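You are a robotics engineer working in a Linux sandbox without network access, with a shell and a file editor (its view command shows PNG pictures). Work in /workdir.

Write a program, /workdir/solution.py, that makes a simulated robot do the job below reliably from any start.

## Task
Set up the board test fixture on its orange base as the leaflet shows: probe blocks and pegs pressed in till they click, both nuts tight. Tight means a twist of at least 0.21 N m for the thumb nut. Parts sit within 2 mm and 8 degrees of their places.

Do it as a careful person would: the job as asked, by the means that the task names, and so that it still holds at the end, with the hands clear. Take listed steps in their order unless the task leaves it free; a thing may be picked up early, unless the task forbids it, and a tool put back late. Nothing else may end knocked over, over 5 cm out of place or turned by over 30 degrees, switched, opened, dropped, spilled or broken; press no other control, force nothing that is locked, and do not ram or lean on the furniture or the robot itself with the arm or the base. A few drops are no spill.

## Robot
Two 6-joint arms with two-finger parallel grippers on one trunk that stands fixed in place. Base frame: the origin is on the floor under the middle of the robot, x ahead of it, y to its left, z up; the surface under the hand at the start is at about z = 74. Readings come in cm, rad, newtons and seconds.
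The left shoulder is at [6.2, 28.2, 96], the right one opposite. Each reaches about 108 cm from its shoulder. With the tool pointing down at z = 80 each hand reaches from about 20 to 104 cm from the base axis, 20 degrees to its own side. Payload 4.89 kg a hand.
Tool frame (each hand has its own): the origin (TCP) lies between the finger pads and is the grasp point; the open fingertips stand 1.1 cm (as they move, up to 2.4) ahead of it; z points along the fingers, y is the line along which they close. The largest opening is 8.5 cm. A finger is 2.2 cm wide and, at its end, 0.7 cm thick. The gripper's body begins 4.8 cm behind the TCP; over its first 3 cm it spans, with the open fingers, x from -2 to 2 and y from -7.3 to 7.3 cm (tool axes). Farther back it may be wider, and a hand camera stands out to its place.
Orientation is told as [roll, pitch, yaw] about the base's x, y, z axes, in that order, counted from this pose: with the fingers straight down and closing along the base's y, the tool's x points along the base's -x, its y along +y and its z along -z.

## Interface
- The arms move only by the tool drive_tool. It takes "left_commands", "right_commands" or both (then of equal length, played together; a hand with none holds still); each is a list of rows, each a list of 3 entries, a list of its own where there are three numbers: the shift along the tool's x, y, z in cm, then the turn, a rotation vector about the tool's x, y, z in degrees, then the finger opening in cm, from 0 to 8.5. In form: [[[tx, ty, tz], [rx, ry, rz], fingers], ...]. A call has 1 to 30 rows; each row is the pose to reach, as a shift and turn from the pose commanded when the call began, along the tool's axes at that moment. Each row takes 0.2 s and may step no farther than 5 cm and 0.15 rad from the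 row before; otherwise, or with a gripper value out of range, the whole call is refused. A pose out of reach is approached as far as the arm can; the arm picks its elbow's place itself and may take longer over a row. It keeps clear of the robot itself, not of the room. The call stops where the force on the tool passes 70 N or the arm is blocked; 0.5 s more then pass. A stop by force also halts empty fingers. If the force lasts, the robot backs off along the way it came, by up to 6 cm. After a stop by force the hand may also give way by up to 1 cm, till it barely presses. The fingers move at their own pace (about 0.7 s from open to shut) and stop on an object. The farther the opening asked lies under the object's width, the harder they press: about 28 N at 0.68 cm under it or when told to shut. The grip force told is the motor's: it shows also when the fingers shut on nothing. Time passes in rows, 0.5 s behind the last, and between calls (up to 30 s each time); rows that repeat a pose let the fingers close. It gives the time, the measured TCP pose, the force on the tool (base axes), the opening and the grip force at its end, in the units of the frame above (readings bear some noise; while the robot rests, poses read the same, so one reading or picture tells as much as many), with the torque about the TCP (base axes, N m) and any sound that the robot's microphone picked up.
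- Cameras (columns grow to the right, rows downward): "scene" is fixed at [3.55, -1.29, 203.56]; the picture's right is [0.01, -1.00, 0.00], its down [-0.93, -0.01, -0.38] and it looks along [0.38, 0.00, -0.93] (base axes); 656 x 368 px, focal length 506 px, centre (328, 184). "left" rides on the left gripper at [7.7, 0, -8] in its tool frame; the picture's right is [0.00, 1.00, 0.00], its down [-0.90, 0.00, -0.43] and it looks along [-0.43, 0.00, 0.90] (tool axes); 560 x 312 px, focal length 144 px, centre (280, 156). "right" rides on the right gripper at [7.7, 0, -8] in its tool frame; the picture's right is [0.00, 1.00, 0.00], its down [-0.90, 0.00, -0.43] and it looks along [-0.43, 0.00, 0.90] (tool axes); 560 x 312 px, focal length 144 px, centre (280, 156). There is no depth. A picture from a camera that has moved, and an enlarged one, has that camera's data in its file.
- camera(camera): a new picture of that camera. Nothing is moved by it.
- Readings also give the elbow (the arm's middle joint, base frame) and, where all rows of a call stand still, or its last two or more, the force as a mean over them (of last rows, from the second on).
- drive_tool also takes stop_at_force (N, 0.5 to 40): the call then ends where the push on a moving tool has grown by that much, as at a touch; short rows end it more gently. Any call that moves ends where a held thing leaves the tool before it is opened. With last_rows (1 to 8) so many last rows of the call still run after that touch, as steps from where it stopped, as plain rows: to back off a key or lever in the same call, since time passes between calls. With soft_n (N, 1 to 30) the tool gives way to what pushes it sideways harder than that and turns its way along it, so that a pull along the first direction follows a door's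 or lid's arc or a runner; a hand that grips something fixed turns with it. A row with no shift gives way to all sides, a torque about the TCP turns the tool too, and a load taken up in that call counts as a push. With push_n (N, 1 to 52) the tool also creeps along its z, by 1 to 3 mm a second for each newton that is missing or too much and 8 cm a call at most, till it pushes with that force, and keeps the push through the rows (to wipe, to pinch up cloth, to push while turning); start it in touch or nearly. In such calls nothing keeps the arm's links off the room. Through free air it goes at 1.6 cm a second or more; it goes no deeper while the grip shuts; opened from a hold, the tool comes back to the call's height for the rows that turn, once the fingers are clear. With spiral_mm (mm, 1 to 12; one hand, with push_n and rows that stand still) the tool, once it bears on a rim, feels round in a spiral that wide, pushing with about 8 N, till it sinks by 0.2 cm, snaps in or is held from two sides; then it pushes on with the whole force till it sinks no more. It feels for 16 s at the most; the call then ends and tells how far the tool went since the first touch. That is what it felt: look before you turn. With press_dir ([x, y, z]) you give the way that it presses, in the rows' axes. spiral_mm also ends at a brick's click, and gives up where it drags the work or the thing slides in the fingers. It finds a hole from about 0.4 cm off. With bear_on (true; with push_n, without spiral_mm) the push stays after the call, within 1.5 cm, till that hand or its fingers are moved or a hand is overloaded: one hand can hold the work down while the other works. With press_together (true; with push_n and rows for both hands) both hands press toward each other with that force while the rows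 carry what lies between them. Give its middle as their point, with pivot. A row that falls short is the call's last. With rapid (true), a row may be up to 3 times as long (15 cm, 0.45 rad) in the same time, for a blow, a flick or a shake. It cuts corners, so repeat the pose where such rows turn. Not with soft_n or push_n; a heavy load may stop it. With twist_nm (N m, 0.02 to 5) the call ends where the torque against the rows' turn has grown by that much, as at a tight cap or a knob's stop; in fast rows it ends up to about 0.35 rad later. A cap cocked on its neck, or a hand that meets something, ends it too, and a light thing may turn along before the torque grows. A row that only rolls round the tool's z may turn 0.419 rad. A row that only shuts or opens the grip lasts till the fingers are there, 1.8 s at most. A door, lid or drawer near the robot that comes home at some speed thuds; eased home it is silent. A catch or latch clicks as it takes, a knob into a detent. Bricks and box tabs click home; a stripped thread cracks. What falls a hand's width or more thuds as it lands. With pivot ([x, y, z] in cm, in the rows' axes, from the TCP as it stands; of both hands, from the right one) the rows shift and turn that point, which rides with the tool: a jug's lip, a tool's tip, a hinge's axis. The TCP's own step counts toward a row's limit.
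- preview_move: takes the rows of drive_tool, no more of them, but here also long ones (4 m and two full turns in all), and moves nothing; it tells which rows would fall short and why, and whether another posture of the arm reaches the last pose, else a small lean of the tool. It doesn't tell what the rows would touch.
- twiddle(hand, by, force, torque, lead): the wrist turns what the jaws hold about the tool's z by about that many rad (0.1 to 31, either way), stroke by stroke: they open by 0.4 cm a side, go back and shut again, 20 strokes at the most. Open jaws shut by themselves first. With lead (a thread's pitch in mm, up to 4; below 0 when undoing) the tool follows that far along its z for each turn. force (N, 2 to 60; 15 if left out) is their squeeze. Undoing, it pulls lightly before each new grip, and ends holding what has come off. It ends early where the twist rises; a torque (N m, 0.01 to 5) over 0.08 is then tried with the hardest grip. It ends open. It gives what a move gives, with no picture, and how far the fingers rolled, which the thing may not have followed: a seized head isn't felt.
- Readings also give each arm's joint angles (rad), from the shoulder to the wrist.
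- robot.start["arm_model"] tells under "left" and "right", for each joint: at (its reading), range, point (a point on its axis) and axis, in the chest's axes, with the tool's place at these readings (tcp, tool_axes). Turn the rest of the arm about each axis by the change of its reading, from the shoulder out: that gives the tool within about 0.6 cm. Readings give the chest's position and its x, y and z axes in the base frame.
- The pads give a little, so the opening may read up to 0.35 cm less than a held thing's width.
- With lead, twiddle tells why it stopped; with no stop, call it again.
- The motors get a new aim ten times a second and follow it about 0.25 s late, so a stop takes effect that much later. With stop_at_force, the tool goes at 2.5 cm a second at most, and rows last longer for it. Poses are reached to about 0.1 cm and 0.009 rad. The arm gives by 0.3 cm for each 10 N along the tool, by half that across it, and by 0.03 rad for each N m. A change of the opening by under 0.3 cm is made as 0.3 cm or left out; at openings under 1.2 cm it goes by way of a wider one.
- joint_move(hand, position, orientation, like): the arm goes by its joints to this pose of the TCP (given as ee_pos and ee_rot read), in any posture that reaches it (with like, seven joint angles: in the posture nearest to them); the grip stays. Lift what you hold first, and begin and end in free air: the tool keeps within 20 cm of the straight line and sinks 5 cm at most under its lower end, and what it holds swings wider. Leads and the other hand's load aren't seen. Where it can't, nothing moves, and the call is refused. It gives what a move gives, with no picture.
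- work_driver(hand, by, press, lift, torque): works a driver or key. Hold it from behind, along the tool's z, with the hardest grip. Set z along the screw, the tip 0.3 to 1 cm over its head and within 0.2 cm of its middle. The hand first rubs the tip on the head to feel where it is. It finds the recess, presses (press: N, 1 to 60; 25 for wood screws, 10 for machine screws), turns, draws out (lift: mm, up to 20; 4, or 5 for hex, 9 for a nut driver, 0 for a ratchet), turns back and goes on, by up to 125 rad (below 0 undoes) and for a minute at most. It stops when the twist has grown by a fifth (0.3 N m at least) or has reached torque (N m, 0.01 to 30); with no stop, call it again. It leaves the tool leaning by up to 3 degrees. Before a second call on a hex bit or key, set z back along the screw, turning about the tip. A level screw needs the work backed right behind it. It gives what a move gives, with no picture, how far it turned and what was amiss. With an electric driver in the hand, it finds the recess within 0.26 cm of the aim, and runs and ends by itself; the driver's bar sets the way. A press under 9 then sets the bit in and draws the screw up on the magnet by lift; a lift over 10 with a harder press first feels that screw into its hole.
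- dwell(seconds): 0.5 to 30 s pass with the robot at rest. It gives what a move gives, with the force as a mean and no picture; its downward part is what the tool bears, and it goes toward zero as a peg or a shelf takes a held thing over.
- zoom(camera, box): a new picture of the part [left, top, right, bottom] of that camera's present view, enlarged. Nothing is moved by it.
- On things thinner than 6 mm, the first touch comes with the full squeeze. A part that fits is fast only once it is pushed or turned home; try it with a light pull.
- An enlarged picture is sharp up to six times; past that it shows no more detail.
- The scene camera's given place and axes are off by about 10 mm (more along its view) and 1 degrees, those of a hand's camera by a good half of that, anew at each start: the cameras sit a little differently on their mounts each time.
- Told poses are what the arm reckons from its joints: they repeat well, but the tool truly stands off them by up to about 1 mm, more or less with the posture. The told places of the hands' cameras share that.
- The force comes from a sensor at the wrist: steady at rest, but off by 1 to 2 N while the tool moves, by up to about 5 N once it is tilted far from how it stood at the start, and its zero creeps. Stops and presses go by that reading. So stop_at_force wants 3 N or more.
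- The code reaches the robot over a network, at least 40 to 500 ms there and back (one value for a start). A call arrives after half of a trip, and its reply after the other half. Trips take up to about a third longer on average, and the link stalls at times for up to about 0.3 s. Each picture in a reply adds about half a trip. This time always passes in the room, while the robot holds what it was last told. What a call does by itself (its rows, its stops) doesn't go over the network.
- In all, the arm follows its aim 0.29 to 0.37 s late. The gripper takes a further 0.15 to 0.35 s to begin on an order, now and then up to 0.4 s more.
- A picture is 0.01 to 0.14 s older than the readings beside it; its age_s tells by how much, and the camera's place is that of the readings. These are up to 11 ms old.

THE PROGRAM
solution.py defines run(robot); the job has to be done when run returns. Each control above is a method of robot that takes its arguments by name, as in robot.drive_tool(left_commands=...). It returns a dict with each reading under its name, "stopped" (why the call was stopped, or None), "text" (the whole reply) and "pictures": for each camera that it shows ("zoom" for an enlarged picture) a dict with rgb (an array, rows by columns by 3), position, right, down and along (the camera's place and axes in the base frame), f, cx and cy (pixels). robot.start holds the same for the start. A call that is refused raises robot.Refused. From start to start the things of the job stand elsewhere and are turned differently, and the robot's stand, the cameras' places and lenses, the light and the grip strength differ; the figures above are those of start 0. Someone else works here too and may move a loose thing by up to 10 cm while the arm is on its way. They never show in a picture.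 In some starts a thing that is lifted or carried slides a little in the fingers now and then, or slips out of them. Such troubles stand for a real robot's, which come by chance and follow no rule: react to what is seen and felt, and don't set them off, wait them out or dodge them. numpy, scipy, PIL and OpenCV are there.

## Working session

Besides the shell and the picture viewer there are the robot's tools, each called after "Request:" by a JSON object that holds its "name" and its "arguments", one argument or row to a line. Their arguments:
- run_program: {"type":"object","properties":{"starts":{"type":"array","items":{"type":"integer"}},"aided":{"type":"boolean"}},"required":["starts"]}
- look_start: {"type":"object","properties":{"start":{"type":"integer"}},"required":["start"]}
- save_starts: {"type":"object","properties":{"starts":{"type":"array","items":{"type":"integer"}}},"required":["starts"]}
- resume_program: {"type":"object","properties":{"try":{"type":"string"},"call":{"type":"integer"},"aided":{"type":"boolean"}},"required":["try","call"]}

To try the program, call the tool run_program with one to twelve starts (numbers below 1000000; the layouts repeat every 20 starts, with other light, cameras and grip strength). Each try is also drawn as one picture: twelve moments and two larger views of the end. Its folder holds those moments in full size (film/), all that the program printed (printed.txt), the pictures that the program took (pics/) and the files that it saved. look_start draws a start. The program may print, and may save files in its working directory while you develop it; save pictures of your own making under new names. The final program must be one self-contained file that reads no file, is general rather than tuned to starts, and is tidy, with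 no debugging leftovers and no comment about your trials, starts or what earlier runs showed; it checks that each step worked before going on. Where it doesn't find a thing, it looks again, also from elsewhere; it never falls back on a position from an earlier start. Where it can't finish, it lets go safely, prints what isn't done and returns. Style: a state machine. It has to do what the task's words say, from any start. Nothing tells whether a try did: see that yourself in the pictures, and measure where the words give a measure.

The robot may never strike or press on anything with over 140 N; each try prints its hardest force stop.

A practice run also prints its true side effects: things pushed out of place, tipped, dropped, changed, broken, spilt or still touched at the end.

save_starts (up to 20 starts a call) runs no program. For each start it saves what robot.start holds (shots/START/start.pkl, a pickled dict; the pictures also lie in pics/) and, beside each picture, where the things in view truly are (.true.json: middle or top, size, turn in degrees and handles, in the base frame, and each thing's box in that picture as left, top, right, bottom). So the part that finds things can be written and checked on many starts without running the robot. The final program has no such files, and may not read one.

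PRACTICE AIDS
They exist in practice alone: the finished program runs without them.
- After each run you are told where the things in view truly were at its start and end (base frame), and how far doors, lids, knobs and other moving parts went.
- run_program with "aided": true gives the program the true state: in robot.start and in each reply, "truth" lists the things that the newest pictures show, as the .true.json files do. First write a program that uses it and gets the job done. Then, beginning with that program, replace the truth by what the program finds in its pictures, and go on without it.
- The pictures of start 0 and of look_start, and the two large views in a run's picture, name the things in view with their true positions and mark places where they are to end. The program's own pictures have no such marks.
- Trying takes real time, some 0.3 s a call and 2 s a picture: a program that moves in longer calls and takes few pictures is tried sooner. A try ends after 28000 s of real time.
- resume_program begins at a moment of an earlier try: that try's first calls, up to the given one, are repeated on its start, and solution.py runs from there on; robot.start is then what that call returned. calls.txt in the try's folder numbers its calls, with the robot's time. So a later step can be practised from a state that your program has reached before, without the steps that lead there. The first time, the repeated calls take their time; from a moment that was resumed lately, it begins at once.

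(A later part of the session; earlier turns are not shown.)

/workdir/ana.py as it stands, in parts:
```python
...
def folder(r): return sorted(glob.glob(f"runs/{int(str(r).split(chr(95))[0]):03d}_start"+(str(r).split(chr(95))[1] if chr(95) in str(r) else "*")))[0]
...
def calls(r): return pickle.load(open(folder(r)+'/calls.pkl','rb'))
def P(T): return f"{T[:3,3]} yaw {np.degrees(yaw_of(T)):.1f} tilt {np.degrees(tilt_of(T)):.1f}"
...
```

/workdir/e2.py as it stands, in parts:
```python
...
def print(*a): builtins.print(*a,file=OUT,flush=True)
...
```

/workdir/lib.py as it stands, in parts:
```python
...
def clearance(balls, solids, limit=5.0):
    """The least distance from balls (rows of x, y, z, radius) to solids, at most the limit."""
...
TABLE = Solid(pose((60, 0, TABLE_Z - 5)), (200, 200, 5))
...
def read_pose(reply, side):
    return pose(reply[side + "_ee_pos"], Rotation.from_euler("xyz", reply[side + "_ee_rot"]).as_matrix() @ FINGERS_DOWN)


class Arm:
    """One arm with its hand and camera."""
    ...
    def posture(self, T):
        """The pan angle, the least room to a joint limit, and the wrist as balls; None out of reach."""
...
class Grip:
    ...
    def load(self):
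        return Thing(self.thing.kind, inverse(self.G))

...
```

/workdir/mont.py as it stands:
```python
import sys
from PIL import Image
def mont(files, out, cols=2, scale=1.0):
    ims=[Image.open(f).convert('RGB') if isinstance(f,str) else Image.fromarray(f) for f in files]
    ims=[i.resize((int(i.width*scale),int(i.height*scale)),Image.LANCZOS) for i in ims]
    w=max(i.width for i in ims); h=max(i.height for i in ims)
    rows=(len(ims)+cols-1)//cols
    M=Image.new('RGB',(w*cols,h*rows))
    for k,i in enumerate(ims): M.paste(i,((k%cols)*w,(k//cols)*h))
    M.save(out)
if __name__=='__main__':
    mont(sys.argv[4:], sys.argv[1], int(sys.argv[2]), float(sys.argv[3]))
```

```bash
cd /workdir && cat > t50.py <<'E'
from ana import *
C=calls('22_21')
for c in C:
    if c['n'] in (422,423,425,426,430,446):
        print(c['n'],c['name'],'\n'.join(l for l in c['text'].split('\n') if not l.startswith('truth'))[:900]); print()
E
python t50.py; tail -20 runs/022_start21/log.txt | cut -c1-200
```

```text
422 drive_tool clock: 1089.0
left_ee_pos: [70.36, 5.15, 86.02]
left_ee_rot: [-0.002, 1.065, -1.566]
left_wrist_force: [-0.3, -1.3, 1.5]
left_mean force: [-0.24, -0.84, 1.61]
left_ft_torque: [-0.01, 0.11, -0.05]
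left_width: 2.22
left_grasp_force: 0.1
left_joint angles: [0.578, 1.216, 0.0, 0.508, 0.941, 2.388, -0.634]
left_elbow: [39.01, 19.7, 110.8]
right_ee_pos: [37.93, -49.89, 103.96]
right_ee_rot: [0.0, 0.0, -0.005]
right_wrist_force: [-0.5, -0.8, -0.2]
right_mean force: [-0.39, -1.14, -0.15]
right_ft_torque: [0.15, -0.09, -0.01]
right_width: 4.25
right_grasp_force: 0.1
right_joint angles: [-0.661, -0.457, 0.0, 2.18, 1.724, 1.571, -0.656]
right_elbow: [-8.31, -29.88, 134.1]
left joints allow a turn about the tool's z of: [2.269, -3.665]
chest position: [-0.0, -0.01, 96.0]
chest axes: [[1.0, 0.0, 0.0], [0.0, 1.0, 0.0], [0.0, 0.0, 1.0]]

423 drive_tool clock: 1090.3
left_ee_pos: [70.39, 2.0, 87.85]
left_ee_rot: [-0.002, 1.061, -1.567]
left_wrist_force: [-1.0, -0.7, 0.7]
left_ft_torque: [0.06, 0.08, -0.15]
left_width: 2.26
left_grasp_force: 0.1
left_joint angles: [0.607, 1.391, 0.0, 0.098, 0.689, 2.367, -0.607]
left_elbow: [39.91, 17.61, 103.61]
right_ee_pos: [37.93, -49.9, 103.96]
right_ee_rot: [0.0, 0.0, -0.005]
right_wrist_force: [-0.4, -1.3, -0.3]
right_ft_torque: [0.21, -0.07, 0.0]
right_width: 4.25
right_grasp_force: 0.1
right_joint angles: [-0.661, -0.457, 0.0, 2.18, 1.724, 1.571, -0.656]
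right_elbow: [-8.4, -29.9, 134.1]
left joints allow a turn about the tool's z of: [2.443, -3.665]
chest position: [-0.0, -0.01, 96.0]
chest axes: [[1.0, 0.0, 0.0], [0.0, 1.0, 0.0], [0.0, 0.0, 1.0]]

425 drive_tool clock: 1093.8
left_ee_pos: [70.36, 2.07, 87.83]
left_ee_rot: [-0.002, 1.065, -1.566]
left_wrist_force: [-1.0, -0.8, 0.8]
left_mean force: [-0.8, -0.72, 0.71]
left_ft_torque: [0.04, 0.08, -0.16]
left_width: 2.57
left_grasp_force: 0.1
left_joint angles: [0.607, 1.393, 0.0, 0.096, 0.684, 2.367, -0.604]
left_elbow: [39.99, 17.6, 103.51]
right_ee_pos: [37.93, -49.89, 103.96]
right_ee_rot: [0.0, 0.0, -0.005]
right_wrist_force: [-0.6, -1.6, -0.3]
right_mean force: [-0.4, -1.19, -0.11]
right_ft_torque: [0.26, -0.09, 0.0]
right_width: 4.25
right_grasp_force: 0.1
right_joint angles: [-0.661, -0.457, 0.0, 2.18, 1.724, 1.571, -0.656]
right_elbow: [-8.4, -29.91, 134.12]
left joints allow a turn about the tool's z of: [2.443, -3.665]
chest position: [-0.0, -0.01, 96.0]
chest axes: [[1.0, 0.0, 0.0], [0.0, 1.0, 0.0], [0.0, 0.0, 1.0]]

426 drive_tool clock: 1094.7
left_ee_pos: [70.32, 1.71, 87.95]
left_ee_rot: [-0.002, 1.064, -1.574]
left_wrist_force: [0.0, -0.9, 0.5]
left_ft_torque: [0.09, 0.15, -0.02]
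left_width: 2.57
left_grasp_force: 0.1
left_joint angles: [0.611, 1.422, 0.0, 0.03, 0.651, 2.368, -0.607]
left_elbow: [39.99, 17.3, 102.3]
left hand out of reach, approached as far as the arm can: row 1 (row 1: joint 3 at its end (1 is at the shoulder); short by 0.8 cm and 0.0 rad)
right_ee_pos: [37.94, -49.89, 103.96]
right_ee_rot: [0.0, 0.0, -0.005]
right_wrist_force: [-0.2, -1.1, 0.0]
right_ft_torque: [0.19, -0.04, -0.01]
right_width: 4.25
right_grasp_force: 0.1
right_joint angles: [-0.661, -0.457, 0.0, 2.18, 1.724, 1.571, -0.656]
right_elbow: [-8.29, -29.89, 134.08]
left joints allow a turn about the tool's z of: [2.443, -3.665]
chest position: [-0.0, -0.01, 96.0]
chest axes: [[1.0, 0.0, 0.0], [0.0, 1.0, 0.0], [0.0, 0.0, 1.0]]

430 drive_tool clock: 1099.4
left_ee_pos: [70.21, 1.54, 88.16]
left_ee_rot: [0.002, 1.061, -1.571]
left_wrist_force: [0.3, -1.4, 0.4]
left_ft_torque: [0.15, 0.16, 0.0]
left_width: 2.57
left_grasp_force: 0.0
left_joint angles: [0.614, 1.424, 0.0, 0.021, 0.648, 2.367, -0.607]
left_elbow: [40.01, 17.19, 102.19]
left hand out of reach, approached as far as the arm can: row 1 (row 1: joint 3 at its end (1 is at the shoulder); short by 1.0 cm and 0.0 rad)
right_ee_pos: [37.93, -49.89, 103.96]
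right_ee_rot: [0.0, 0.0, -0.005]
right_wrist_force: [-0.6, -1.2, -0.1]
right_ft_torque: [0.2, -0.1, 0.0]
right_width: 4.25
right_grasp_force: 0.0
right_joint angles: [-0.661, -0.457, 0.0, 2.18, 1.724, 1.571, -0.656]
right_elbow: [-8.29, -29.89, 134.08]
left joints allow a turn about the tool's z of: [2.443, -3.665]
chest position: [-0.0, -0.01, 96.0]
chest axes: [[1.0, 0.0, 0.0], [0.0, 1.0, 0.0], [0.0, 0.0, 1.0]]

446 drive_tool clock: 1118.4
left_ee_pos: [69.89, 0.84, 88.63]
left_ee_rot: [0.012, 1.054, -1.571]
left_wrist_force: [-0.6, -0.7, 0.3]
left_ft_torque: [0.11, 0.1, -0.09]
left_width: 2.57
left_grasp_force: 0.0
left_joint angles: [0.623, 1.417, 0.0, 0.021, 0.651, 2.365, -0.611]
left_elbow: [39.72, 16.9, 102.51]
left hand out of reach, approached as far as the arm can: row 1 (row 1: joint 3 at its end (1 is at the shoulder); short by 1.0 cm and 0.0 rad)
right_ee_pos: [37.93, -49.9, 103.96]
right_ee_rot: [0.0, 0.0, -0.005]
right_wrist_force: [-0.3, -1.3, -0.1]
right_ft_torque: [0.22, -0.05, 0.0]
right_width: 4.25
right_grasp_force: 0.1
right_joint angles: [-0.661, -0.457, 0.0, 2.18, 1.724, 1.571, -0.656]
right_elbow: [-8.29, -29.89, 134.08]
left joints allow a turn about the tool's z of: [2.443, -3.665]
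chest position: [-0.0, -0.01, 96.0]
chest axes: [[1.0, 0.0, 0.0], [0.0, 1.0, 0.0], [0.0, 0.0, 1.0]]

      #446 drive_tool 3  t=1118 l p=[69.89  0.84 88.63] F=[-0.6 -0.7  0.3] Mz=-0.09 w=2.57 g=0 
== check [peg 15] t=1118 cpu=46 call=446
      #447 pic 97 left
    misfit: None peg [70.37  7.09 84.8 ] yaw -89.8 tilt 0.0 score 0.26
!! check: there is no place to look from
== recover [peg 15] t=1118 cpu=47 call=447
      #448 dwell 0 {'seconds': 1.0} t=1121 l p=[69.89  0.84 88.64] F=[-0.6 -0.9  0.4] Mz=-0.09 w=2.57 g=0 
      #449 drive_tool 1  t=1122 l p=[69.89  0.84 88.64] F=[-0.5 -0.8  0.3] Mz=-0.09 w=2.57 g=0 
      #450 drive_tool 3  t=1123 l p=[69.79  0.67 88.74] F=[-0.1 -0.9  0.9] Mz=-0.03 w=2.57 g=0 
== check [peg 15] t=1123 cpu=47 call=450
      #451 pic 98 left
    misfit: None peg [70.37  7.09 84.8 ] yaw -89.8 tilt 0.0 score 0.27
!! check: there is no place to look from
== recover [peg 15] t=1123 cpu=48 call=451
      #452 dwell 0 {'seconds': 1.0} t=1126 l p=[69.8   0.69 88.74] F=[-0.1 -0.7  0.9] Mz=-0.04 w=2.57 g=0 
      #453 drive_tool 1  t=1127 l p=[69.8   0.69 88.74] F=[ 0.  -0.9  0.9] Mz=-0.02 w=2.57 g=0 
      #454 drive_tool 3  t=1128 l p=[69.73  0.46 88.93] F=[-0.9 -0.6  0.4] Mz=-0.14 w=2.57 g=0 
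== finish [peg 15] t=1128 cpu=48 call=454
      #455 drive_tool 19  t=1133 l p=[ 37.93  49.94 103.94] F=[ 0.1 -0.4  0.3] Mz=-0.01 w=2.57 g=0 
END left 3 clock 1132.7
```

```bash
cd /workdir && awk '/== choose \[peg 15\]/{p=1} p' runs/022_start25/log.txt | grep -v "pic [0-9]* \(left\|right\)$" | cut -c1-250 | head -130
```

```text
== choose [peg 15] t=987 cpu=40 call=379
    plan: True left peg at [51.91 38.23 74.56] tilt 60 w 1.4 open 2.6 cost 0.88 final True [63.82  0.87 84.8 ]
== locate [peg 15] t=987 cpu=41 call=379
      #380 drive_tool 17  t=992 r p=[ 37.96 -49.9  103.87] F=[0.  0.2 0.6] Mz=0.01 w=2.99 g=0 
      #381 drive_tool 10  t=995 l p=[57.55 42.67 86.91] F=[0.8 0.1 1.2] Mz=0.05 w=2.23 g=0 
    refit: True peg [49.86 39.53 74.87] yaw -35.4 tilt 83.0 score 0.70
    plan: True left peg at [51.89 38.1  74.56] tilt 60 w 1.4 open 2.6 cost 0.73 final True [63.82  0.87 84.8 ]
      #383 drive_tool 6  t=997 l p=[48.95 40.19 80.22] F=[0.9 0.1 1. ] Mz=0.02 w=2.63 g=0 
    refit: True peg [49.87 39.6  75.01] yaw -35.4 tilt 82.4 score 0.66
== pick [peg 15] t=997 cpu=41 call=384
      #385 drive_tool 1  t=998 l p=[49.2  40.19 79.89] F=[0.6 0.2 0.9] Mz=0.02 w=2.63 g=0 
      #386 drive_tool 1  t=999 l p=[49.21 40.03 79.89] F=[1.  0.4 0.6] Mz=0.00 w=2.63 g=0 
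      #387 drive_tool 7 {'stop_at_force': 8} t=1001 l p=[50.22 39.39 76.97] F=[0.2 0.3 0.2] Mz=0.03 w=2.63 g=0 
      #388 drive_tool 1  t=1002 l p=[50.21 39.38 76.98] F=[ 0.3 -0.2  0.5] Mz=0.05 w=2.63 g=0 
      #389 drive_tool 1  t=1004 l p=[50.21 39.39 76.99] F=[0.2 0.3 1. ] Mz=0.03 w=1.40 g=35 
      #390 drive_tool 5  t=1005 l p=[50.16 39.38 78.61] F=[0.7 0.  0.1] Mz=0.01 w=1.40 g=35 
== carry [peg 15] t=1005 cpu=41 call=390
      #391 drive_tool 18  t=1010 l p=[59.9   5.61 92.32] F=[0.3 0.4 1.2] Mz=0.03 w=1.40 g=35 
    follow_base: True [65.19  4.91 77.2 ] yaw 92.2 tilt 0.0
      #393 drive_tool 10  t=1013 l p=[62.75 -0.93 89.05] F=[ 0.4 -0.3  3.7] Mz=0.13 w=1.40 g=35 
== seat [peg 15] t=1013 cpu=41 call=393
      #394 drive_tool 1  t=1014 l p=[62.77 -0.94 88.83] F=[ 0.7 -0.4  3.7] Mz=0.17 w=1.40 g=35 
      #395 drive_tool 21 {'stop_at_force': 7} t=1018 l p=[62.79 -1.04 86.15] F=[ 0.9 -0.5  3. ] Mz=0.09 w=1.40 g=34 stopped in row 20 (left hand): force; 
      #396 drive_tool 4 {'stop_at_force': 12} t=1020 l p=[62.78 -1.04 86.08] F=[ 2.  -0.3 10.9] Mz=0.09 w=1.40 g=35 
      #397 drive_tool 1  t=1021 l p=[62.78 -1.04 86.09] F=[ 3.6 -2.   2.8] Mz=0.01 w=1.40 g=35 
      #398 drive_tool 1  t=1022 l p=[62.78 -1.04 86.1 ] F=[ 0.4 -0.2  3.8] Mz=0.11 w=2.38 g=0 
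      #399 drive_tool 3  t=1024 l p=[61.25 -3.71 87.91] F=[0.  0.2 3.4] Mz=0.07 w=2.38 g=0 
== press [peg 15] t=1024 cpu=41 call=399
!! press: there is no clear way
== recover [peg 15] t=1024 cpu=42 call=399
      #400 dwell 0 {'seconds': 1.0} t=1025 l p=[61.26 -3.7  87.95] F=[0.2 0.  3. ] Mz=0.09 w=2.38 g=0 
      #401 drive_tool 1  t=1027 l p=[61.26 -3.7  87.95] F=[0.2 0.1 3.5] Mz=0.08 w=2.63 g=0 
      #402 drive_tool 3  t=1028 l p=[59.75 -6.44 89.73] F=[ 0.3 -0.1  3. ] Mz=0.09 w=2.63 g=0 
== survey [peg 15] t=1028 cpu=42 call=402
      #403 drive_tool 2  t=1029 l p=[59.84 -6.52 97.99] F=[ 0.6 -0.4  3. ] Mz=0.15 w=2.63 g=0 
      #404 drive_tool 20  t=1034 l p=[48.65  5.17 98.03] F=[0.7 0.  1. ] Mz=0.05 w=2.63 g=0 
      #405 drive_tool 3  t=1035 l p=[46.95  6.84 98.07] F=[ 1.  -0.2  0.5] Mz=0.04 w=2.63 g=0 
      #408 drive_tool 3  t=1038 l p=[57.91  6.91 97.93] F=[0.2 0.6 0.8] Mz=0.03 w=2.63 g=0 
      #411 drive_tool 3  t=1039 l p=[68.92  6.89 97.99] F=[0.1 0.1 0.5] Mz=0.03 w=2.63 g=0 
      #414 drive_tool 3  t=1041 l p=[79.92  6.92 97.97] F=[0.2 0.4 0.8] Mz=0.04 w=2.63 g=0 
      #417 drive_tool 5  t=1044 l p=[79.87 28.91 97.98] F=[0.5 0.5 0.8] Mz=0.02 w=2.63 g=0 
      #420 drive_tool 3  t=1046 l p=[69.   28.85 97.96] F=[0.6 0.4 0.5] Mz=0.04 w=2.63 g=0 
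      #423 drive_tool 3  t=1048 l p=[57.93 28.91 97.98] F=[0.7 0.6 0.9] Mz=0.04 w=2.63 g=0 
      #426 drive_tool 3  t=1050 l p=[46.96 28.99 97.97] F=[1.2 0.4 0.7] Mz=0.04 w=2.63 g=0 
    follow_base: True [65.23  4.95 77.2 ] yaw 92.4 tilt 0.0
    take_stock: 
        tray [61.23 27.19 77.9 ] yaw 1.2 tilt 0.0 0.87
        plate [ 52.98 -19.45  74.8 ] yaw -0.0 tilt 0.0 0.52
        peg [44.09 28.78 74.87] yaw -23.6 tilt 83.0 0.69
        peg [55.5  18.08 74.87] yaw -176.0 tilt 83.0 0.63
        peg [68.24  2.57 78.07] yaw 91.1 tilt 83.0 0.33
== choose [peg 15] t=1050 cpu=49 call=428
    plan: True left peg at [46.36 27.78 74.56] tilt 60 w 1.4 open 2.6 cost 1.40 final True [63.78  0.85 84.8 ]
== locate [peg 15] t=1050 cpu=50 call=428
      #429 drive_tool 12  t=1061 r p=[ 38.02 -50.   104.1 ] F=[ 0.4 -0.6  1.1] Mz=0.02 w=2.99 g=0 
      #430 drive_tool 7  t=1063 l p=[51.04 33.28 86.95] F=[1.  0.4 1.1] Mz=0.05 w=2.63 g=0 
    refit: True peg [44.07 28.69 74.87] yaw -23.6 tilt 83.0 score 0.67
    plan: True left peg at [46.34 27.68 74.56] tilt 60 w 1.4 open 2.6 cost 1.31 final True [63.78  0.85 84.8 ]
      #432 drive_tool 6  t=1065 l p=[43.11 29.1  80.24] F=[0.5 0.3 0.8] Mz=0.02 w=2.63 g=0 
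    refit: True peg [44.17 28.65 74.87] yaw -23.6 tilt 83.0 score 0.63
== pick [peg 15] t=1065 cpu=50 call=433
      #434 drive_tool 1  t=1067 l p=[43.39 29.12 79.78] F=[0.6 0.  0.6] Mz=0.04 w=2.63 g=0 
      #435 drive_tool 1  t=1068 l p=[43.29 29.01 79.8 ] F=[0.8 0.4 0.8] Mz=0.00 w=2.63 g=0 
      #436 drive_tool 1  t=1069 l p=[43.39 28.97 79.69] F=[0.6 0.5 1.1] Mz=0.01 w=2.63 g=0 
      #437 drive_tool 7 {'stop_at_force': 8} t=1071 l p=[44.46 28.51 76.87] F=[0.3 0.4 1.2] Mz=0.02 w=2.63 g=0 
      #438 drive_tool 1  t=1072 l p=[44.47 28.52 76.88] F=[0.3 0.6 0.9] Mz=0.01 w=2.63 g=0 
      #439 drive_tool 1  t=1074 l p=[44.47 28.52 76.88] F=[0.4 0.6 0.8] Mz=0.01 w=1.40 g=35 
      #440 drive_tool 5  t=1075 l p=[44.46 28.51 78.49] F=[ 0.6  0.2 -0.2] Mz=0.01 w=1.40 g=35 
== carry [peg 15] t=1075 cpu=50 call=440
      #441 drive_tool 20  t=1080 l p=[59.9   5.66 92.43] F=[0.1 0.6 0.3] Mz=0.04 w=1.40 g=34 
    follow_base: True [65.19  4.91 77.2 ] yaw 92.3 tilt 0.0
      #443 drive_tool 10  t=1083 l p=[62.8  -1.05 89.44] F=[ 1.2 -0.3 14. ] Mz=0.09 w=1.40 g=35 heard: snap
== seat [peg 15] t=1083 cpu=50 call=443
      #444 drive_tool 1  t=1084 l p=[62.82 -1.14 89.41] F=[ 0.4  0.7 24.6] Mz=0.11 w=1.40 g=35 
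      #445 drive_tool 1  t=1085 l p=[62.82 -0.98 88.89] F=[ 1.9 -0.2 23.9] Mz=0.04 w=1.40 g=35 
      #446 drive_tool 21 {'stop_at_force': 7} t=1087 l p=[62.75 -0.98 88.35] F=[ 0.5 -0.5  3.1] Mz=0.13 w=1.37 g=35 stopped in row 8 (left hand): force; 
      #447 drive_tool 2 {'push_n': 5, 'spiral_mm': 4} t=1093 l p=[62.84 -0.63 87.46] F=[ 0.3 -0.2  4.2] Mz=0.14 w=0.58 g=33 the left tool went since the first touch: [0.17, 0.27, -0.73]|stopped in row 2 (left hand): it sank and bears again, or is hel
!! seat: the peg is no longer in the fingers
== recover [peg 15] t=1093 cpu=50 call=447
      #448 dwell 0 {'seconds': 1.0} t=1094 l p=[62.85 -0.64 87.46] F=[ 0.5 -0.3  4. ] Mz=0.16 w=0.58 g=33 
      #449 drive_tool 1  t=1096 l p=[62.85 -0.64 87.46] F=[0.7 0.  3.6] Mz=0.14 w=2.59 g=0 
      #450 drive_tool 3  t=1097 l p=[61.41 -3.34 89.25] F=[0.5 0.2 3.6] Mz=0.12 w=2.59 g=0 
== check [peg 15] t=1097 cpu=50 call=450
    misfit: 0.24964464335577513 peg [63.73  0.8  84.55] yaw 92.2 tilt 0.0 score 0.37
!! check: there is no place to look from
== recover [peg 15] t=1097 cpu=51 call=451
      #452 dwell 0 {'seconds': 1.0} t=1100 l p=[61.4  -3.34 89.25] F=[0.8 0.  3.4] Mz=0.15 w=2.59 g=0 
      #453 drive_tool 1  t=1101 l p=[61.4  -3.34 89.25] F=[ 0.9 -0.2  3.1] Mz=0.18 w=2.59 g=0 
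      #454 drive_tool 3  t=1102 l p=[60.02 -6.13 91.08] F=[0.9 0.6 3. ] Mz=0.13 w=2.59 g=0 
== survey [peg 15] t=1102 cpu=51 call=454
      #455 drive_tool 2  t=1103 l p=[60.02 -6.14 98.03] F=[0.5 0.  3. ] Mz=0.12 w=2.59 g=0 
      #456 drive_tool 20  t=1105 l p=[55.14  2.1  98.02] F=[ 0.8 -0.4  2.6] Mz=0.14 w=2.59 g=0 
!! survey: row 1 steps farther than a row can; nothing moved
== recover [peg 15] t=1105 cpu=51 call=457
      #458 dwell 0 {'seconds': 1.0} t=1107 l p=[55.16  2.11 98.  ] F=[0.4 0.1 2.6] Mz=0.08 w=2.59 g=0 
      #459 drive_tool 1  t=1108 l p=[55.16  2.11 98.  ] F=[0.4 0.1 2.5] Mz=0.09 w=2.59 g=0 
      #460 drive_tool 3  t=1109 l p=[55.1   2.01 98.12] F=[0.7 0.5 2.6] Mz=0.11 w=2.59 g=0 
== survey [peg 15] t=1109 cpu=51 call=460
      #461 drive_tool 16  t=1113 l p=[43.89 20.83 98.02] F=[0.7 0.  0.5] Mz=0.04 w=2.59 g=0 
      #464 drive_tool 3  t=1115 l p=[53.81 20.86 98.  ] F=[0.2 1.2 0.2] Mz=0.03 w=2.59 g=0 
      #467 drive_tool 3  t=1117 l p=[64.86 20.94 97.95] F=[0.5 0.5 0.3] Mz=0.04 w=2.59 g=0 
      #470 drive_tool 3  t=1118 l p=[74.82 20.9  98.01] F=[0.2 0.8 0.7] Mz=0.03 w=2.59 g=0 
      #473 drive_tool 5  t=1121 l p=[74.98 40.84 97.99] F=[0.6 0.2 0.7] Mz=0.03 w=2.59 g=0 
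      #476 drive_tool 3  t=1124 l p=[64.98 40.95 98.02] F=[0.6 0.3 0.5] Mz=0.04 w=2.59 g=0 
      #479 drive_tool 3  t=1125 l p=[53.9  40.98 97.96] F=[0.7 0.8 0.1] Mz=0.02 w=2.59 g=0 
      #482 drive_tool 3  t=1127 l p=[43.9  40.96 97.99] F=[1.  0.3 1.1] Mz=0.03 w=2.59 g=0 
    follow_base: True [65.24  4.95 77.2 ] yaw 92.3 tilt 0.0
    take_stock: 
        tray [61.16 27.14 77.9 ] yaw 1.2 tilt 0.0 0.80
        plate [ 53.08 -19.48  74.8 ] yaw -0.1 tilt 0.0 0.52
        peg [66.33  7.36 84.27] yaw -124.1 tilt 83.0 0.73
        peg [55.53 18.07 74.87] yaw -176.8 tilt 83.0 0.64
== choose [peg 15] t=1127 cpu=59 call=484
    plan: True left peg at [64.94  5.31 83.96] tilt 60 w 1.4 open 2.2 cost 2.74 final True [63.77  0.84 84.8 ]
== locate [peg 15] t=1127 cpu=60 call=484
      #485 drive_tool 14  t=1139 r p=[ 37.98 -50.   103.98] F=[ 0.4 -0.8  0.9] Mz=0.01 w=2.99 g=0 
      #486 drive_tool 18  t=1144 l p=[57.93  7.63 96.35] F=[0.5 0.2 1. ] Mz=0.05 w=2.59 g=0 
    refit: True peg [66.31  7.27 84.27] yaw -124.1 tilt 83.0 score 0.75
    plan: True left peg at [64.91  5.22 83.96] tilt 60 w 1.4 open 2.2 cost 2.38 final True [63.77  0.84 84.8 ]
      #488 drive_tool 6  t=1146 l p=[66.86  8.12 89.58] F=[0.3 1.1 0.5] Mz=0.05 w=2.20 g=0 
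    refit: True peg [66.3   7.28 84.27] yaw -124.1 tilt 83.0 score 0.78
== pick [peg 15] t=1146 cpu=61 call=489
      #490 drive_tool 1  t=1147 l p=[66.77  8.01 89.16] F=[0.5 0.9 0.2] Mz=0.04 w=2.20 g=0 
      #491 drive_tool 7 {'stop_at_force': 8} t=1149 l p=[66.09  7.03 86.27] F=[0.9 0.9 0. ] Mz=0.00 w=2.20 g=0 
      #492 drive_tool 1  t=1150 l p=[66.08  7.04 86.29] F=[0.5 0.6 0. ] Mz=0.02 w=2.20 g=0 
      #493 drive_tool 1  t=1152 l p=[66.08  7.05 86.29] F=[0.5 1.1 0.1] Mz=0.03 w=1.40 g=35 
      #494 drive_tool 5  t=1153 l p=[66.05  7.03 87.86] F=[ 0.7  0.8 -0.7] Mz=0.00 w=1.40 g=34 
== carry [peg 15] t=1153 cpu=61 call=494
      #495 drive_tool 6  t=1155 l p=[59.95  5.64 92.5 ] F=[0.7 0.7 0.7] Mz=0.03 w=1.37 g=35 
    follow_base: True [65.18  4.91 77.2 ] yaw 92.3 tilt 0.0
```

```bash
cd /workdir && cat > t51.py <<'E'
from ana import *
import sys
class R: pass
def arms(r):
    rb=R(); rb.start=pickle.load(open(folder(r)+'/start.pkl','rb')); return {s:Arm(rb,s) for s in ('left','right')}
if __name__=='__main__':
    A=arms('22_25')['left']; C={c['n']:c for c in calls('22_25')}
    for n in (398,399,402,403,450,454,456,460):
        T=read_pose(C[n],'left'); p=A.posture(T)
        print(n,P(T),C[n]['left_joint angles'],None if p is None else (p[1],), [l for l in C[n]['text'].split('\n') if 'reach' in l])
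        if p is not None:
            print('   clearance', clearance(p[2],A.keep_out), clearance(p[2],[TABLE]))
    print(A.ranges)
E
python t51.py
```

```text
398 [62.78 -1.04 86.1 ] yaw 62.4 tilt 120.1 [0.745, 0.902, 0.0, 1.204, 1.696, 2.562, -1.086] (np.float64(1.0514044107874434),) []
   clearance 0.610346549847872 5.0
399 [61.25 -3.71 87.91] yaw 62.4 tilt 120.1 [0.784, 0.909, 0.0, 1.127, 1.571, 2.546, -1.023] (np.float64(1.0447288643033186),) []
   clearance -2.2125658336131897 5.0
402 [59.75 -6.44 89.73] yaw 62.4 tilt 120.1 [0.822, 0.923, 0.0, 1.035, 1.447, 2.529, -0.963] (np.float64(0.9999839270146007),) []
   clearance -4.282155854352038 5.0
403 [59.84 -6.52 97.99] yaw 61.6 tilt 120.2 [0.822, 0.855, 0.0, 0.941, 1.286, 2.527, -0.972] (np.float64(0.9033582187668436),) []
   clearance -4.142383312336318 5.0
450 [61.41 -3.34 89.25] yaw 62.3 tilt 120.3 [0.777, 0.894, 0.0, 1.115, 1.538, 2.539, -1.021] (np.float64(1.061133884207917),) []
   clearance -1.7397900329418179 5.0
454 [60.02 -6.13 91.08] yaw 62.4 tilt 120.3 [0.815, 0.913, 0.0, 1.016, 1.41, 2.522, -0.963] (np.float64(0.9779387533388944),) []
   clearance -3.700065186528353 5.0
456 [55.14  2.1  98.02] yaw 106.2 tilt 138.7 [0.716, 0.517, 0.0, 1.44, 1.751, 2.267, -0.637] (np.float64(1.4041389811240532),) ['right hand out of reach, approached as far as the arm can: row 7 (row 7: the arm would meet the other arm; short by 1.4 cm and 0.0 rad)']
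   clearance 2.594982576870221 5.0
460 [55.1   2.01 98.12] yaw 106.1 tilt 138.7 [0.717, 0.515, 0.0, 1.438, 1.747, 2.267, -0.637] (np.float64(1.4022366345804622),) ['left hand out of reach, approached as far as the arm can: row 1 (row 1: the arm would meet the other arm; short by 1.0 cm and 0.0 rad)']
   clearance 2.5108069462213116 5.0
[[-2.97  2.97]
 [-1.66  1.95]
 [ 0.03  2.86]
 [-1.15  4.76]
 [-2.97  2.97]
 [-3.05  3.05]]
```

```bash
cd /workdir && awk '/== choose \[peg 15\]/{c++} c>=3' runs/022_start25/log.txt | grep -v "pic [0-9]* \(left\|right\)$" | cut -c1-220 | sed -n 22,75p; echo ------; grep -v "pic [0-9]* \(left\|right\)$" runs/022_start39/log.txt | cut -c1-220 | awk '/== choose/{p=1} p' | head -30
```

```text
      #499 drive_tool 1  t=1160 l p=[62.76 -1.05 88.9 ] F=[ 0.6  0.8 25.4] Mz=0.10 w=1.37 g=34 
      #500 drive_tool 21 {'stop_at_force': 7} t=1162 l p=[62.79 -1.05 88.42] F=[ 0.3 -0.1  3.2] Mz=0.11 w=1.37 g=35 stopped in row 7 (left hand): force; 
      #501 drive_tool 2 {'push_n': 5, 'spiral_mm': 4} t=1179 l p=[62.81 -1.06 88.24] F=[-0.6  0.5  7.4] Mz=0.09 w=1.37 g=35 the left tool went since the first touch: [0.04, 0.03, -0.14]
      #502 drive_tool 3 {'stop_at_force': 7} t=1181 l p=[62.98 -1.09 88.25] F=[-1.1 -0.5  7.6] Mz=0.07 w=1.37 g=35 
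      #503 drive_tool 16 {'stop_at_force': 7} t=1182 l p=[62.93 -1.08 88.25] F=[0.6 0.5 4.6] Mz=0.08 w=1.37 g=34 stopped in row 4 (left hand): force; 
      #504 drive_tool 2 {'push_n': 5, 'spiral_mm': 4} t=1186 l p=[63.23 -1.   88.01] F=[0.2 0.5 3.5] Mz=0.06 w=0.00 g=28 the left tool went since the first touch: [0.32, 0.09, -0.23]|stopped in row 2 (left hand): the hel
!! seat: the peg is no longer in the fingers
== recover [peg 15] t=1186 cpu=61 call=504
      #505 dwell 0 {'seconds': 1.0} t=1188 l p=[63.24 -1.   88.02] F=[-0.2  0.4  3.2] Mz=0.02 w=0.00 g=29 
      #506 drive_tool 1  t=1189 l p=[63.24 -1.   88.02] F=[ 0.  -0.1  3.6] Mz=0.06 w=2.20 g=0 
      #507 drive_tool 3  t=1190 l p=[61.77 -3.76 89.8 ] F=[0.5 0.6 2.8] Mz=0.09 w=2.20 g=0 
== check [peg 15] t=1190 cpu=61 call=507
    misfit: 0.28670043663162 peg [63.76  0.8  84.52] yaw 92.2 tilt 0.0 score 0.37
!! check: there is no place to look from
== recover [peg 15] t=1190 cpu=62 call=508
      #509 dwell 0 {'seconds': 1.0} t=1193 l p=[61.78 -3.76 89.83] F=[0.3 0.4 3. ] Mz=0.08 w=2.20 g=0 
      #510 drive_tool 1  t=1194 l p=[61.78 -3.76 89.83] F=[0.  0.3 3.1] Mz=0.06 w=2.20 g=0 
      #511 drive_tool 3  t=1196 l p=[60.43 -6.56 91.63] F=[0.5 0.4 3. ] Mz=0.09 w=2.20 g=0 
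== survey [peg 15] t=1196 cpu=62 call=511
      #512 drive_tool 2  t=1197 l p=[60.44 -6.58 98.97] F=[0.  0.3 2.9] Mz=0.04 w=2.20 g=0 
      #513 drive_tool 20  t=1201 l p=[51.22 12.99 99.1 ] F=[ 0.8 -0.1  1. ] Mz=0.05 w=2.20 g=0 
      #514 drive_tool 3  t=1203 l p=[49.93 15.88 99.04] F=[0.3 0.2 0.5] Mz=0.03 w=2.20 g=0 
      #517 drive_tool 3  t=1205 l p=[62.76 15.94 99.1 ] F=[0.7 0.2 0.4] Mz=0.04 w=2.20 g=0 
      #520 drive_tool 4  t=1208 l p=[76.85 15.9  98.99] F=[0.5 0.7 0.4] Mz=0.04 w=2.20 g=0 
      #523 drive_tool 5  t=1210 l p=[76.96 35.91 98.91] F=[0.4 0.4 0.3] Mz=0.04 w=2.20 g=0 
      #526 drive_tool 4  t=1212 l p=[62.87 35.91 98.92] F=[0.6 0.4 0.3] Mz=0.06 w=2.20 g=0 
      #529 drive_tool 3  t=1215 l p=[49.92 35.85 98.91] F=[1.  0.3 0.3] Mz=0.05 w=2.20 g=0 
    follow_base: True [65.22  4.96 77.2 ] yaw 92.4 tilt 0.0
    take_stock: 
        tray [61.22 27.23 77.9 ] yaw 1.0 tilt 0.0 0.82
        plate [ 53.26 -19.48  74.8 ] yaw -0.0 tilt 0.0 0.67
        peg [55.5  18.04 74.87] yaw -176.3 tilt 83.0 0.66
        peg [71.61 11.35 74.87] yaw 81.4 tilt 83.0 0.60
== choose [peg 15] t=1215 cpu=69 call=531
    plan: True left peg at [53.02 17.88 74.56] tilt 180 w 5.05 open 7.2 cost 0.28 final False [46.46  5.31 74.87]
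== locate [peg 15] t=1215 cpu=71 call=531
      #532 drive_tool 13  t=1227 r p=[ 38.   -50.04 103.88] F=[ 0.2 -1.1  1. ] Mz=0.01 w=2.99 g=0 
      #533 drive_tool 14  t=1230 l p=[47.2  21.65 86.99] F=[0.6 0.9 1.1] Mz=0.04 w=2.20 g=0 
    refit: True peg [55.51 18.06 74.87] yaw -176.3 tilt 83.0 score 0.54
    plan: True left peg at [53.03 17.9  74.56] tilt 180 w 5.05 open 7.2 cost 0.06 final False [46.46  5.31 74.87]
      #535 drive_tool 5  t=1233 l p=[53.07 17.89 79.82] F=[0.1 0.  1.2] Mz=0.05 w=7.24 g=0 
    refit: True peg [55.51 18.06 74.87] yaw -176.3 tilt 83.0 score 0.57
== pick [peg 15] t=1233 cpu=72 call=536
      #537 drive_tool 1  t=1234 l p=[53.07 17.9  79.34] F=[0.3 0.5 1.2] Mz=0.04 w=7.24 g=0 
      #538 drive_tool 7 {'stop_at_force': 8} t=1236 l p=[53.1  17.91 76.26] F=[0.3 0.8 0.9] Mz=0.06 w=7.24 g=0 
      #539 drive_tool 1  t=1237 l p=[53.1  17.91 76.26] F=[0.2 0.4 1.1] Mz=0.05 w=7.24 g=0 
      #540 drive_tool 1  t=1238 l p=[53.   17.93 76.28] F=[0.4 0.5 0.8] Mz=0.05 w=7.24 g=0 
      #541 drive_tool 1  t=1240 l p=[53.   17.93 76.29] F=[0.4 0.8 0.9] Mz=0.05 w=5.00 g=35 
      #542 drive_tool 5  t=1242 l p=[53.02 17.96 77.84] F=[ 0.   0.5 -0.2] Mz=0.02 w=5.00 g=35 
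== carry [peg 15] t=1242 cpu=72 call=542
      #543 drive_tool 8  t=1244 l p=[43.99  5.28 77.07] F=[0.1 0.7 1. ] Mz=0.04 w=5.00 g=35 
== seat [peg 15] t=1244 cpu=72 call=543
      #544 drive_tool 1  t=1245 l p=[43.97  5.29 76.86] F=[-0.2  1.2  0.9] Mz=0.05 w=5.00 g=34 
      #545 drive_tool 6 {'stop_at_force': 7} t=1247 l p=[43.98  5.28 76.23] F=[0.  0.8 1.5] Mz=0.05 w=5.00 g=35 
------
== choose [red block 0] t=70 cpu=20 call=47
    plan: True left red block at [58.34 15.95 78.65] tilt 0 w 2.4 open 3.2 cost 1.82 final True [62.51 -5.08 77.2 ]
== locate [red block 0] t=70 cpu=20 call=47
      #48 drive_tool 11  t=91 r p=[ 38.05 -50.   103.97] F=[-0.2  0.9  0.4] Mz=0.03 w=8.53 g=0 
      #49 drive_tool 15  t=95 l p=[51.41 13.34 91.07] F=[-0.7 -0.8 -0.2] Mz=0.00 w=8.53 g=0 
    refit: True red block [58.38 15.94 77.9 ] yaw 90.2 tilt 0.0 score 0.82
    plan: True left red block at [58.38 15.94 78.65] tilt 0 w 2.4 open 3.2 cost 1.62 final True [62.51 -5.08 77.2 ]
      #51 drive_tool 5  t=98 l p=[58.42 15.92 84.21] F=[-0.4 -0.4 -0.3] Mz=0.00 w=3.20 g=0 
    refit: True red block [58.34 15.95 77.9 ] yaw 90.7 tilt 0.0 score 0.68
== pick [red block 0] t=98 cpu=21 call=52
      #53 drive_tool 1  t=99 l p=[58.39 15.94 83.75] F=[-0.7 -0.5 -0.3] Mz=0.01 w=3.20 g=0 
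      #54 drive_tool 7 {'stop_at_force': 8} t=102 l p=[58.33 15.93 80.65] F=[ 0.2 -0.1 -0.2] Mz=0.01 w=3.20 g=0 
      #55 drive_tool 1  t=103 l p=[58.33 15.93 80.65] F=[-0.1 -0.2  0. ] Mz=0.01 w=3.20 g=0 
      #56 drive_tool 1  t=105 l p=[58.34 15.92 80.65] F=[-0.5 -0.9  0.3] Mz=0.01 w=2.40 g=40 
      #57 drive_tool 5  t=107 l p=[58.4  15.89 82.21] F=[ 0.  -0.9 -0.5] Mz=0.00 w=2.40 g=40 
== carry [red block 0] t=107 cpu=21 call=57
      #58 drive_tool 16  t=111 l p=[66.37  1.67 92.46] F=[-0.4 -0.6 -0.5] Mz=0.01 w=0.00 g=30 stopped in row 15 (left hand): the held thing left the tool; 
!! carry: the left arm was stopped: stopped in row 15 (left hand): the held thing left the tool; the commanded pose is now the measured one
== recover [red block 0] t=111 cpu=21 call=58
      #59 dwell 0 {'seconds': 1.0} t=113 l p=[66.35  1.67 92.47] F=[-0.5 -0.6 -0.4] Mz=0.01 w=0.00 g=30 
      #60 drive_tool 1  t=115 l p=[66.35  1.67 92.47] F=[-0.3 -0.7 -0.6] Mz=0.02 w=3.20 g=0 
      #61 drive_tool 3  t=116 l p=[66.34  1.65 96.07] F=[-0.6 -0.6 -0.7] Mz=-0.02 w=3.20 g=0 
== survey [red block 0] t=116 cpu=21 call=61
      #62 drive_tool 1  t=117 l p=[66.35  1.66 98.  ] F=[-0.5 -0.5 -0.7] Mz=-0.01 w=3.20 g=0 
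      #63 drive_tool 5  t=119 l p=[47.49 -3.9  98.07] F=[-1.  -0.8 -1. ] Mz=0.00 w=3.20 g=0 
      #66 drive_tool 3  t=123 l p=[58.52 -3.84 97.94] F=[-1.1 -0.3 -0.5] Mz=-0.01 w=3.20 g=0 
      #69 drive_tool 3  t=126 l p=[69.46 -3.9  98.03] F=[-0.3 -1.4 -0.2] Mz=0.00 w=3.20 g=0 
      #72 drive_tool 3  t=128 l p=[80.57 -3.87 97.99] F=[-0.2 -0.6 -0.5] Mz=0.00 w=3.20 g=0 
      #75 drive_tool 5  t=132 l p=[80.53 18.05 98.  ] F=[-0.5 -1.  -0.5] Mz=0.00 w=3.20 g=0 
      #78 drive_tool 3  t=136 l p=[69.63 18.1  97.91] F=[-0.9 -0.9 -0.5] Mz=-0.01 w=3.20 g=0 
```

```bash
cd /workdir && ls runs/022_start39 runs/022_start39/film | head -40; grep -n "pic" runs/022_start39/log.txt | sed -n 24,50p
```

```text
runs/022_start39:
calls.pkl
calls.txt
film
film.png
log.pkl
log.txt
pics
printed.txt
snap.pkl
solution.py
start.pkl

runs/022_start39/film:
00_0s.png
01_20s.png
02_44s.png
03_63s.png
04_97s.png
05_117s.png
06_141s.png
07_180s.png
08_243s.png
09_299s.png
10_355s.png
11_396s.png
45:      #43 pic 23 left
46:      #44 pic 24 right
48:      #46 pic 25 left
49:      #47 pic 26 right
77:      #50 pic 27 left
81:      #52 pic 28 left
83:== pick [red block 0] t=98 cpu=21 call=52
99:      #64 pic 29 left
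100:      #65 pic 30 right
102:      #67 pic 31 left
103:      #68 pic 32 right
105:      #70 pic 33 left
106:      #71 pic 34 right
108:      #73 pic 35 left
109:      #74 pic 36 right
111:      #76 pic 37 left
112:      #77 pic 38 right
114:      #79 pic 39 left
115:      #80 pic 40 right
117:      #82 pic 41 left
118:      #83 pic 42 right
120:      #85 pic 43 left
121:      #86 pic 44 right
147:      #88 pic 45 left
148:      #89 pic 46 right
150:      #91 pic 47 left
151:      #92 pic 48 right
```

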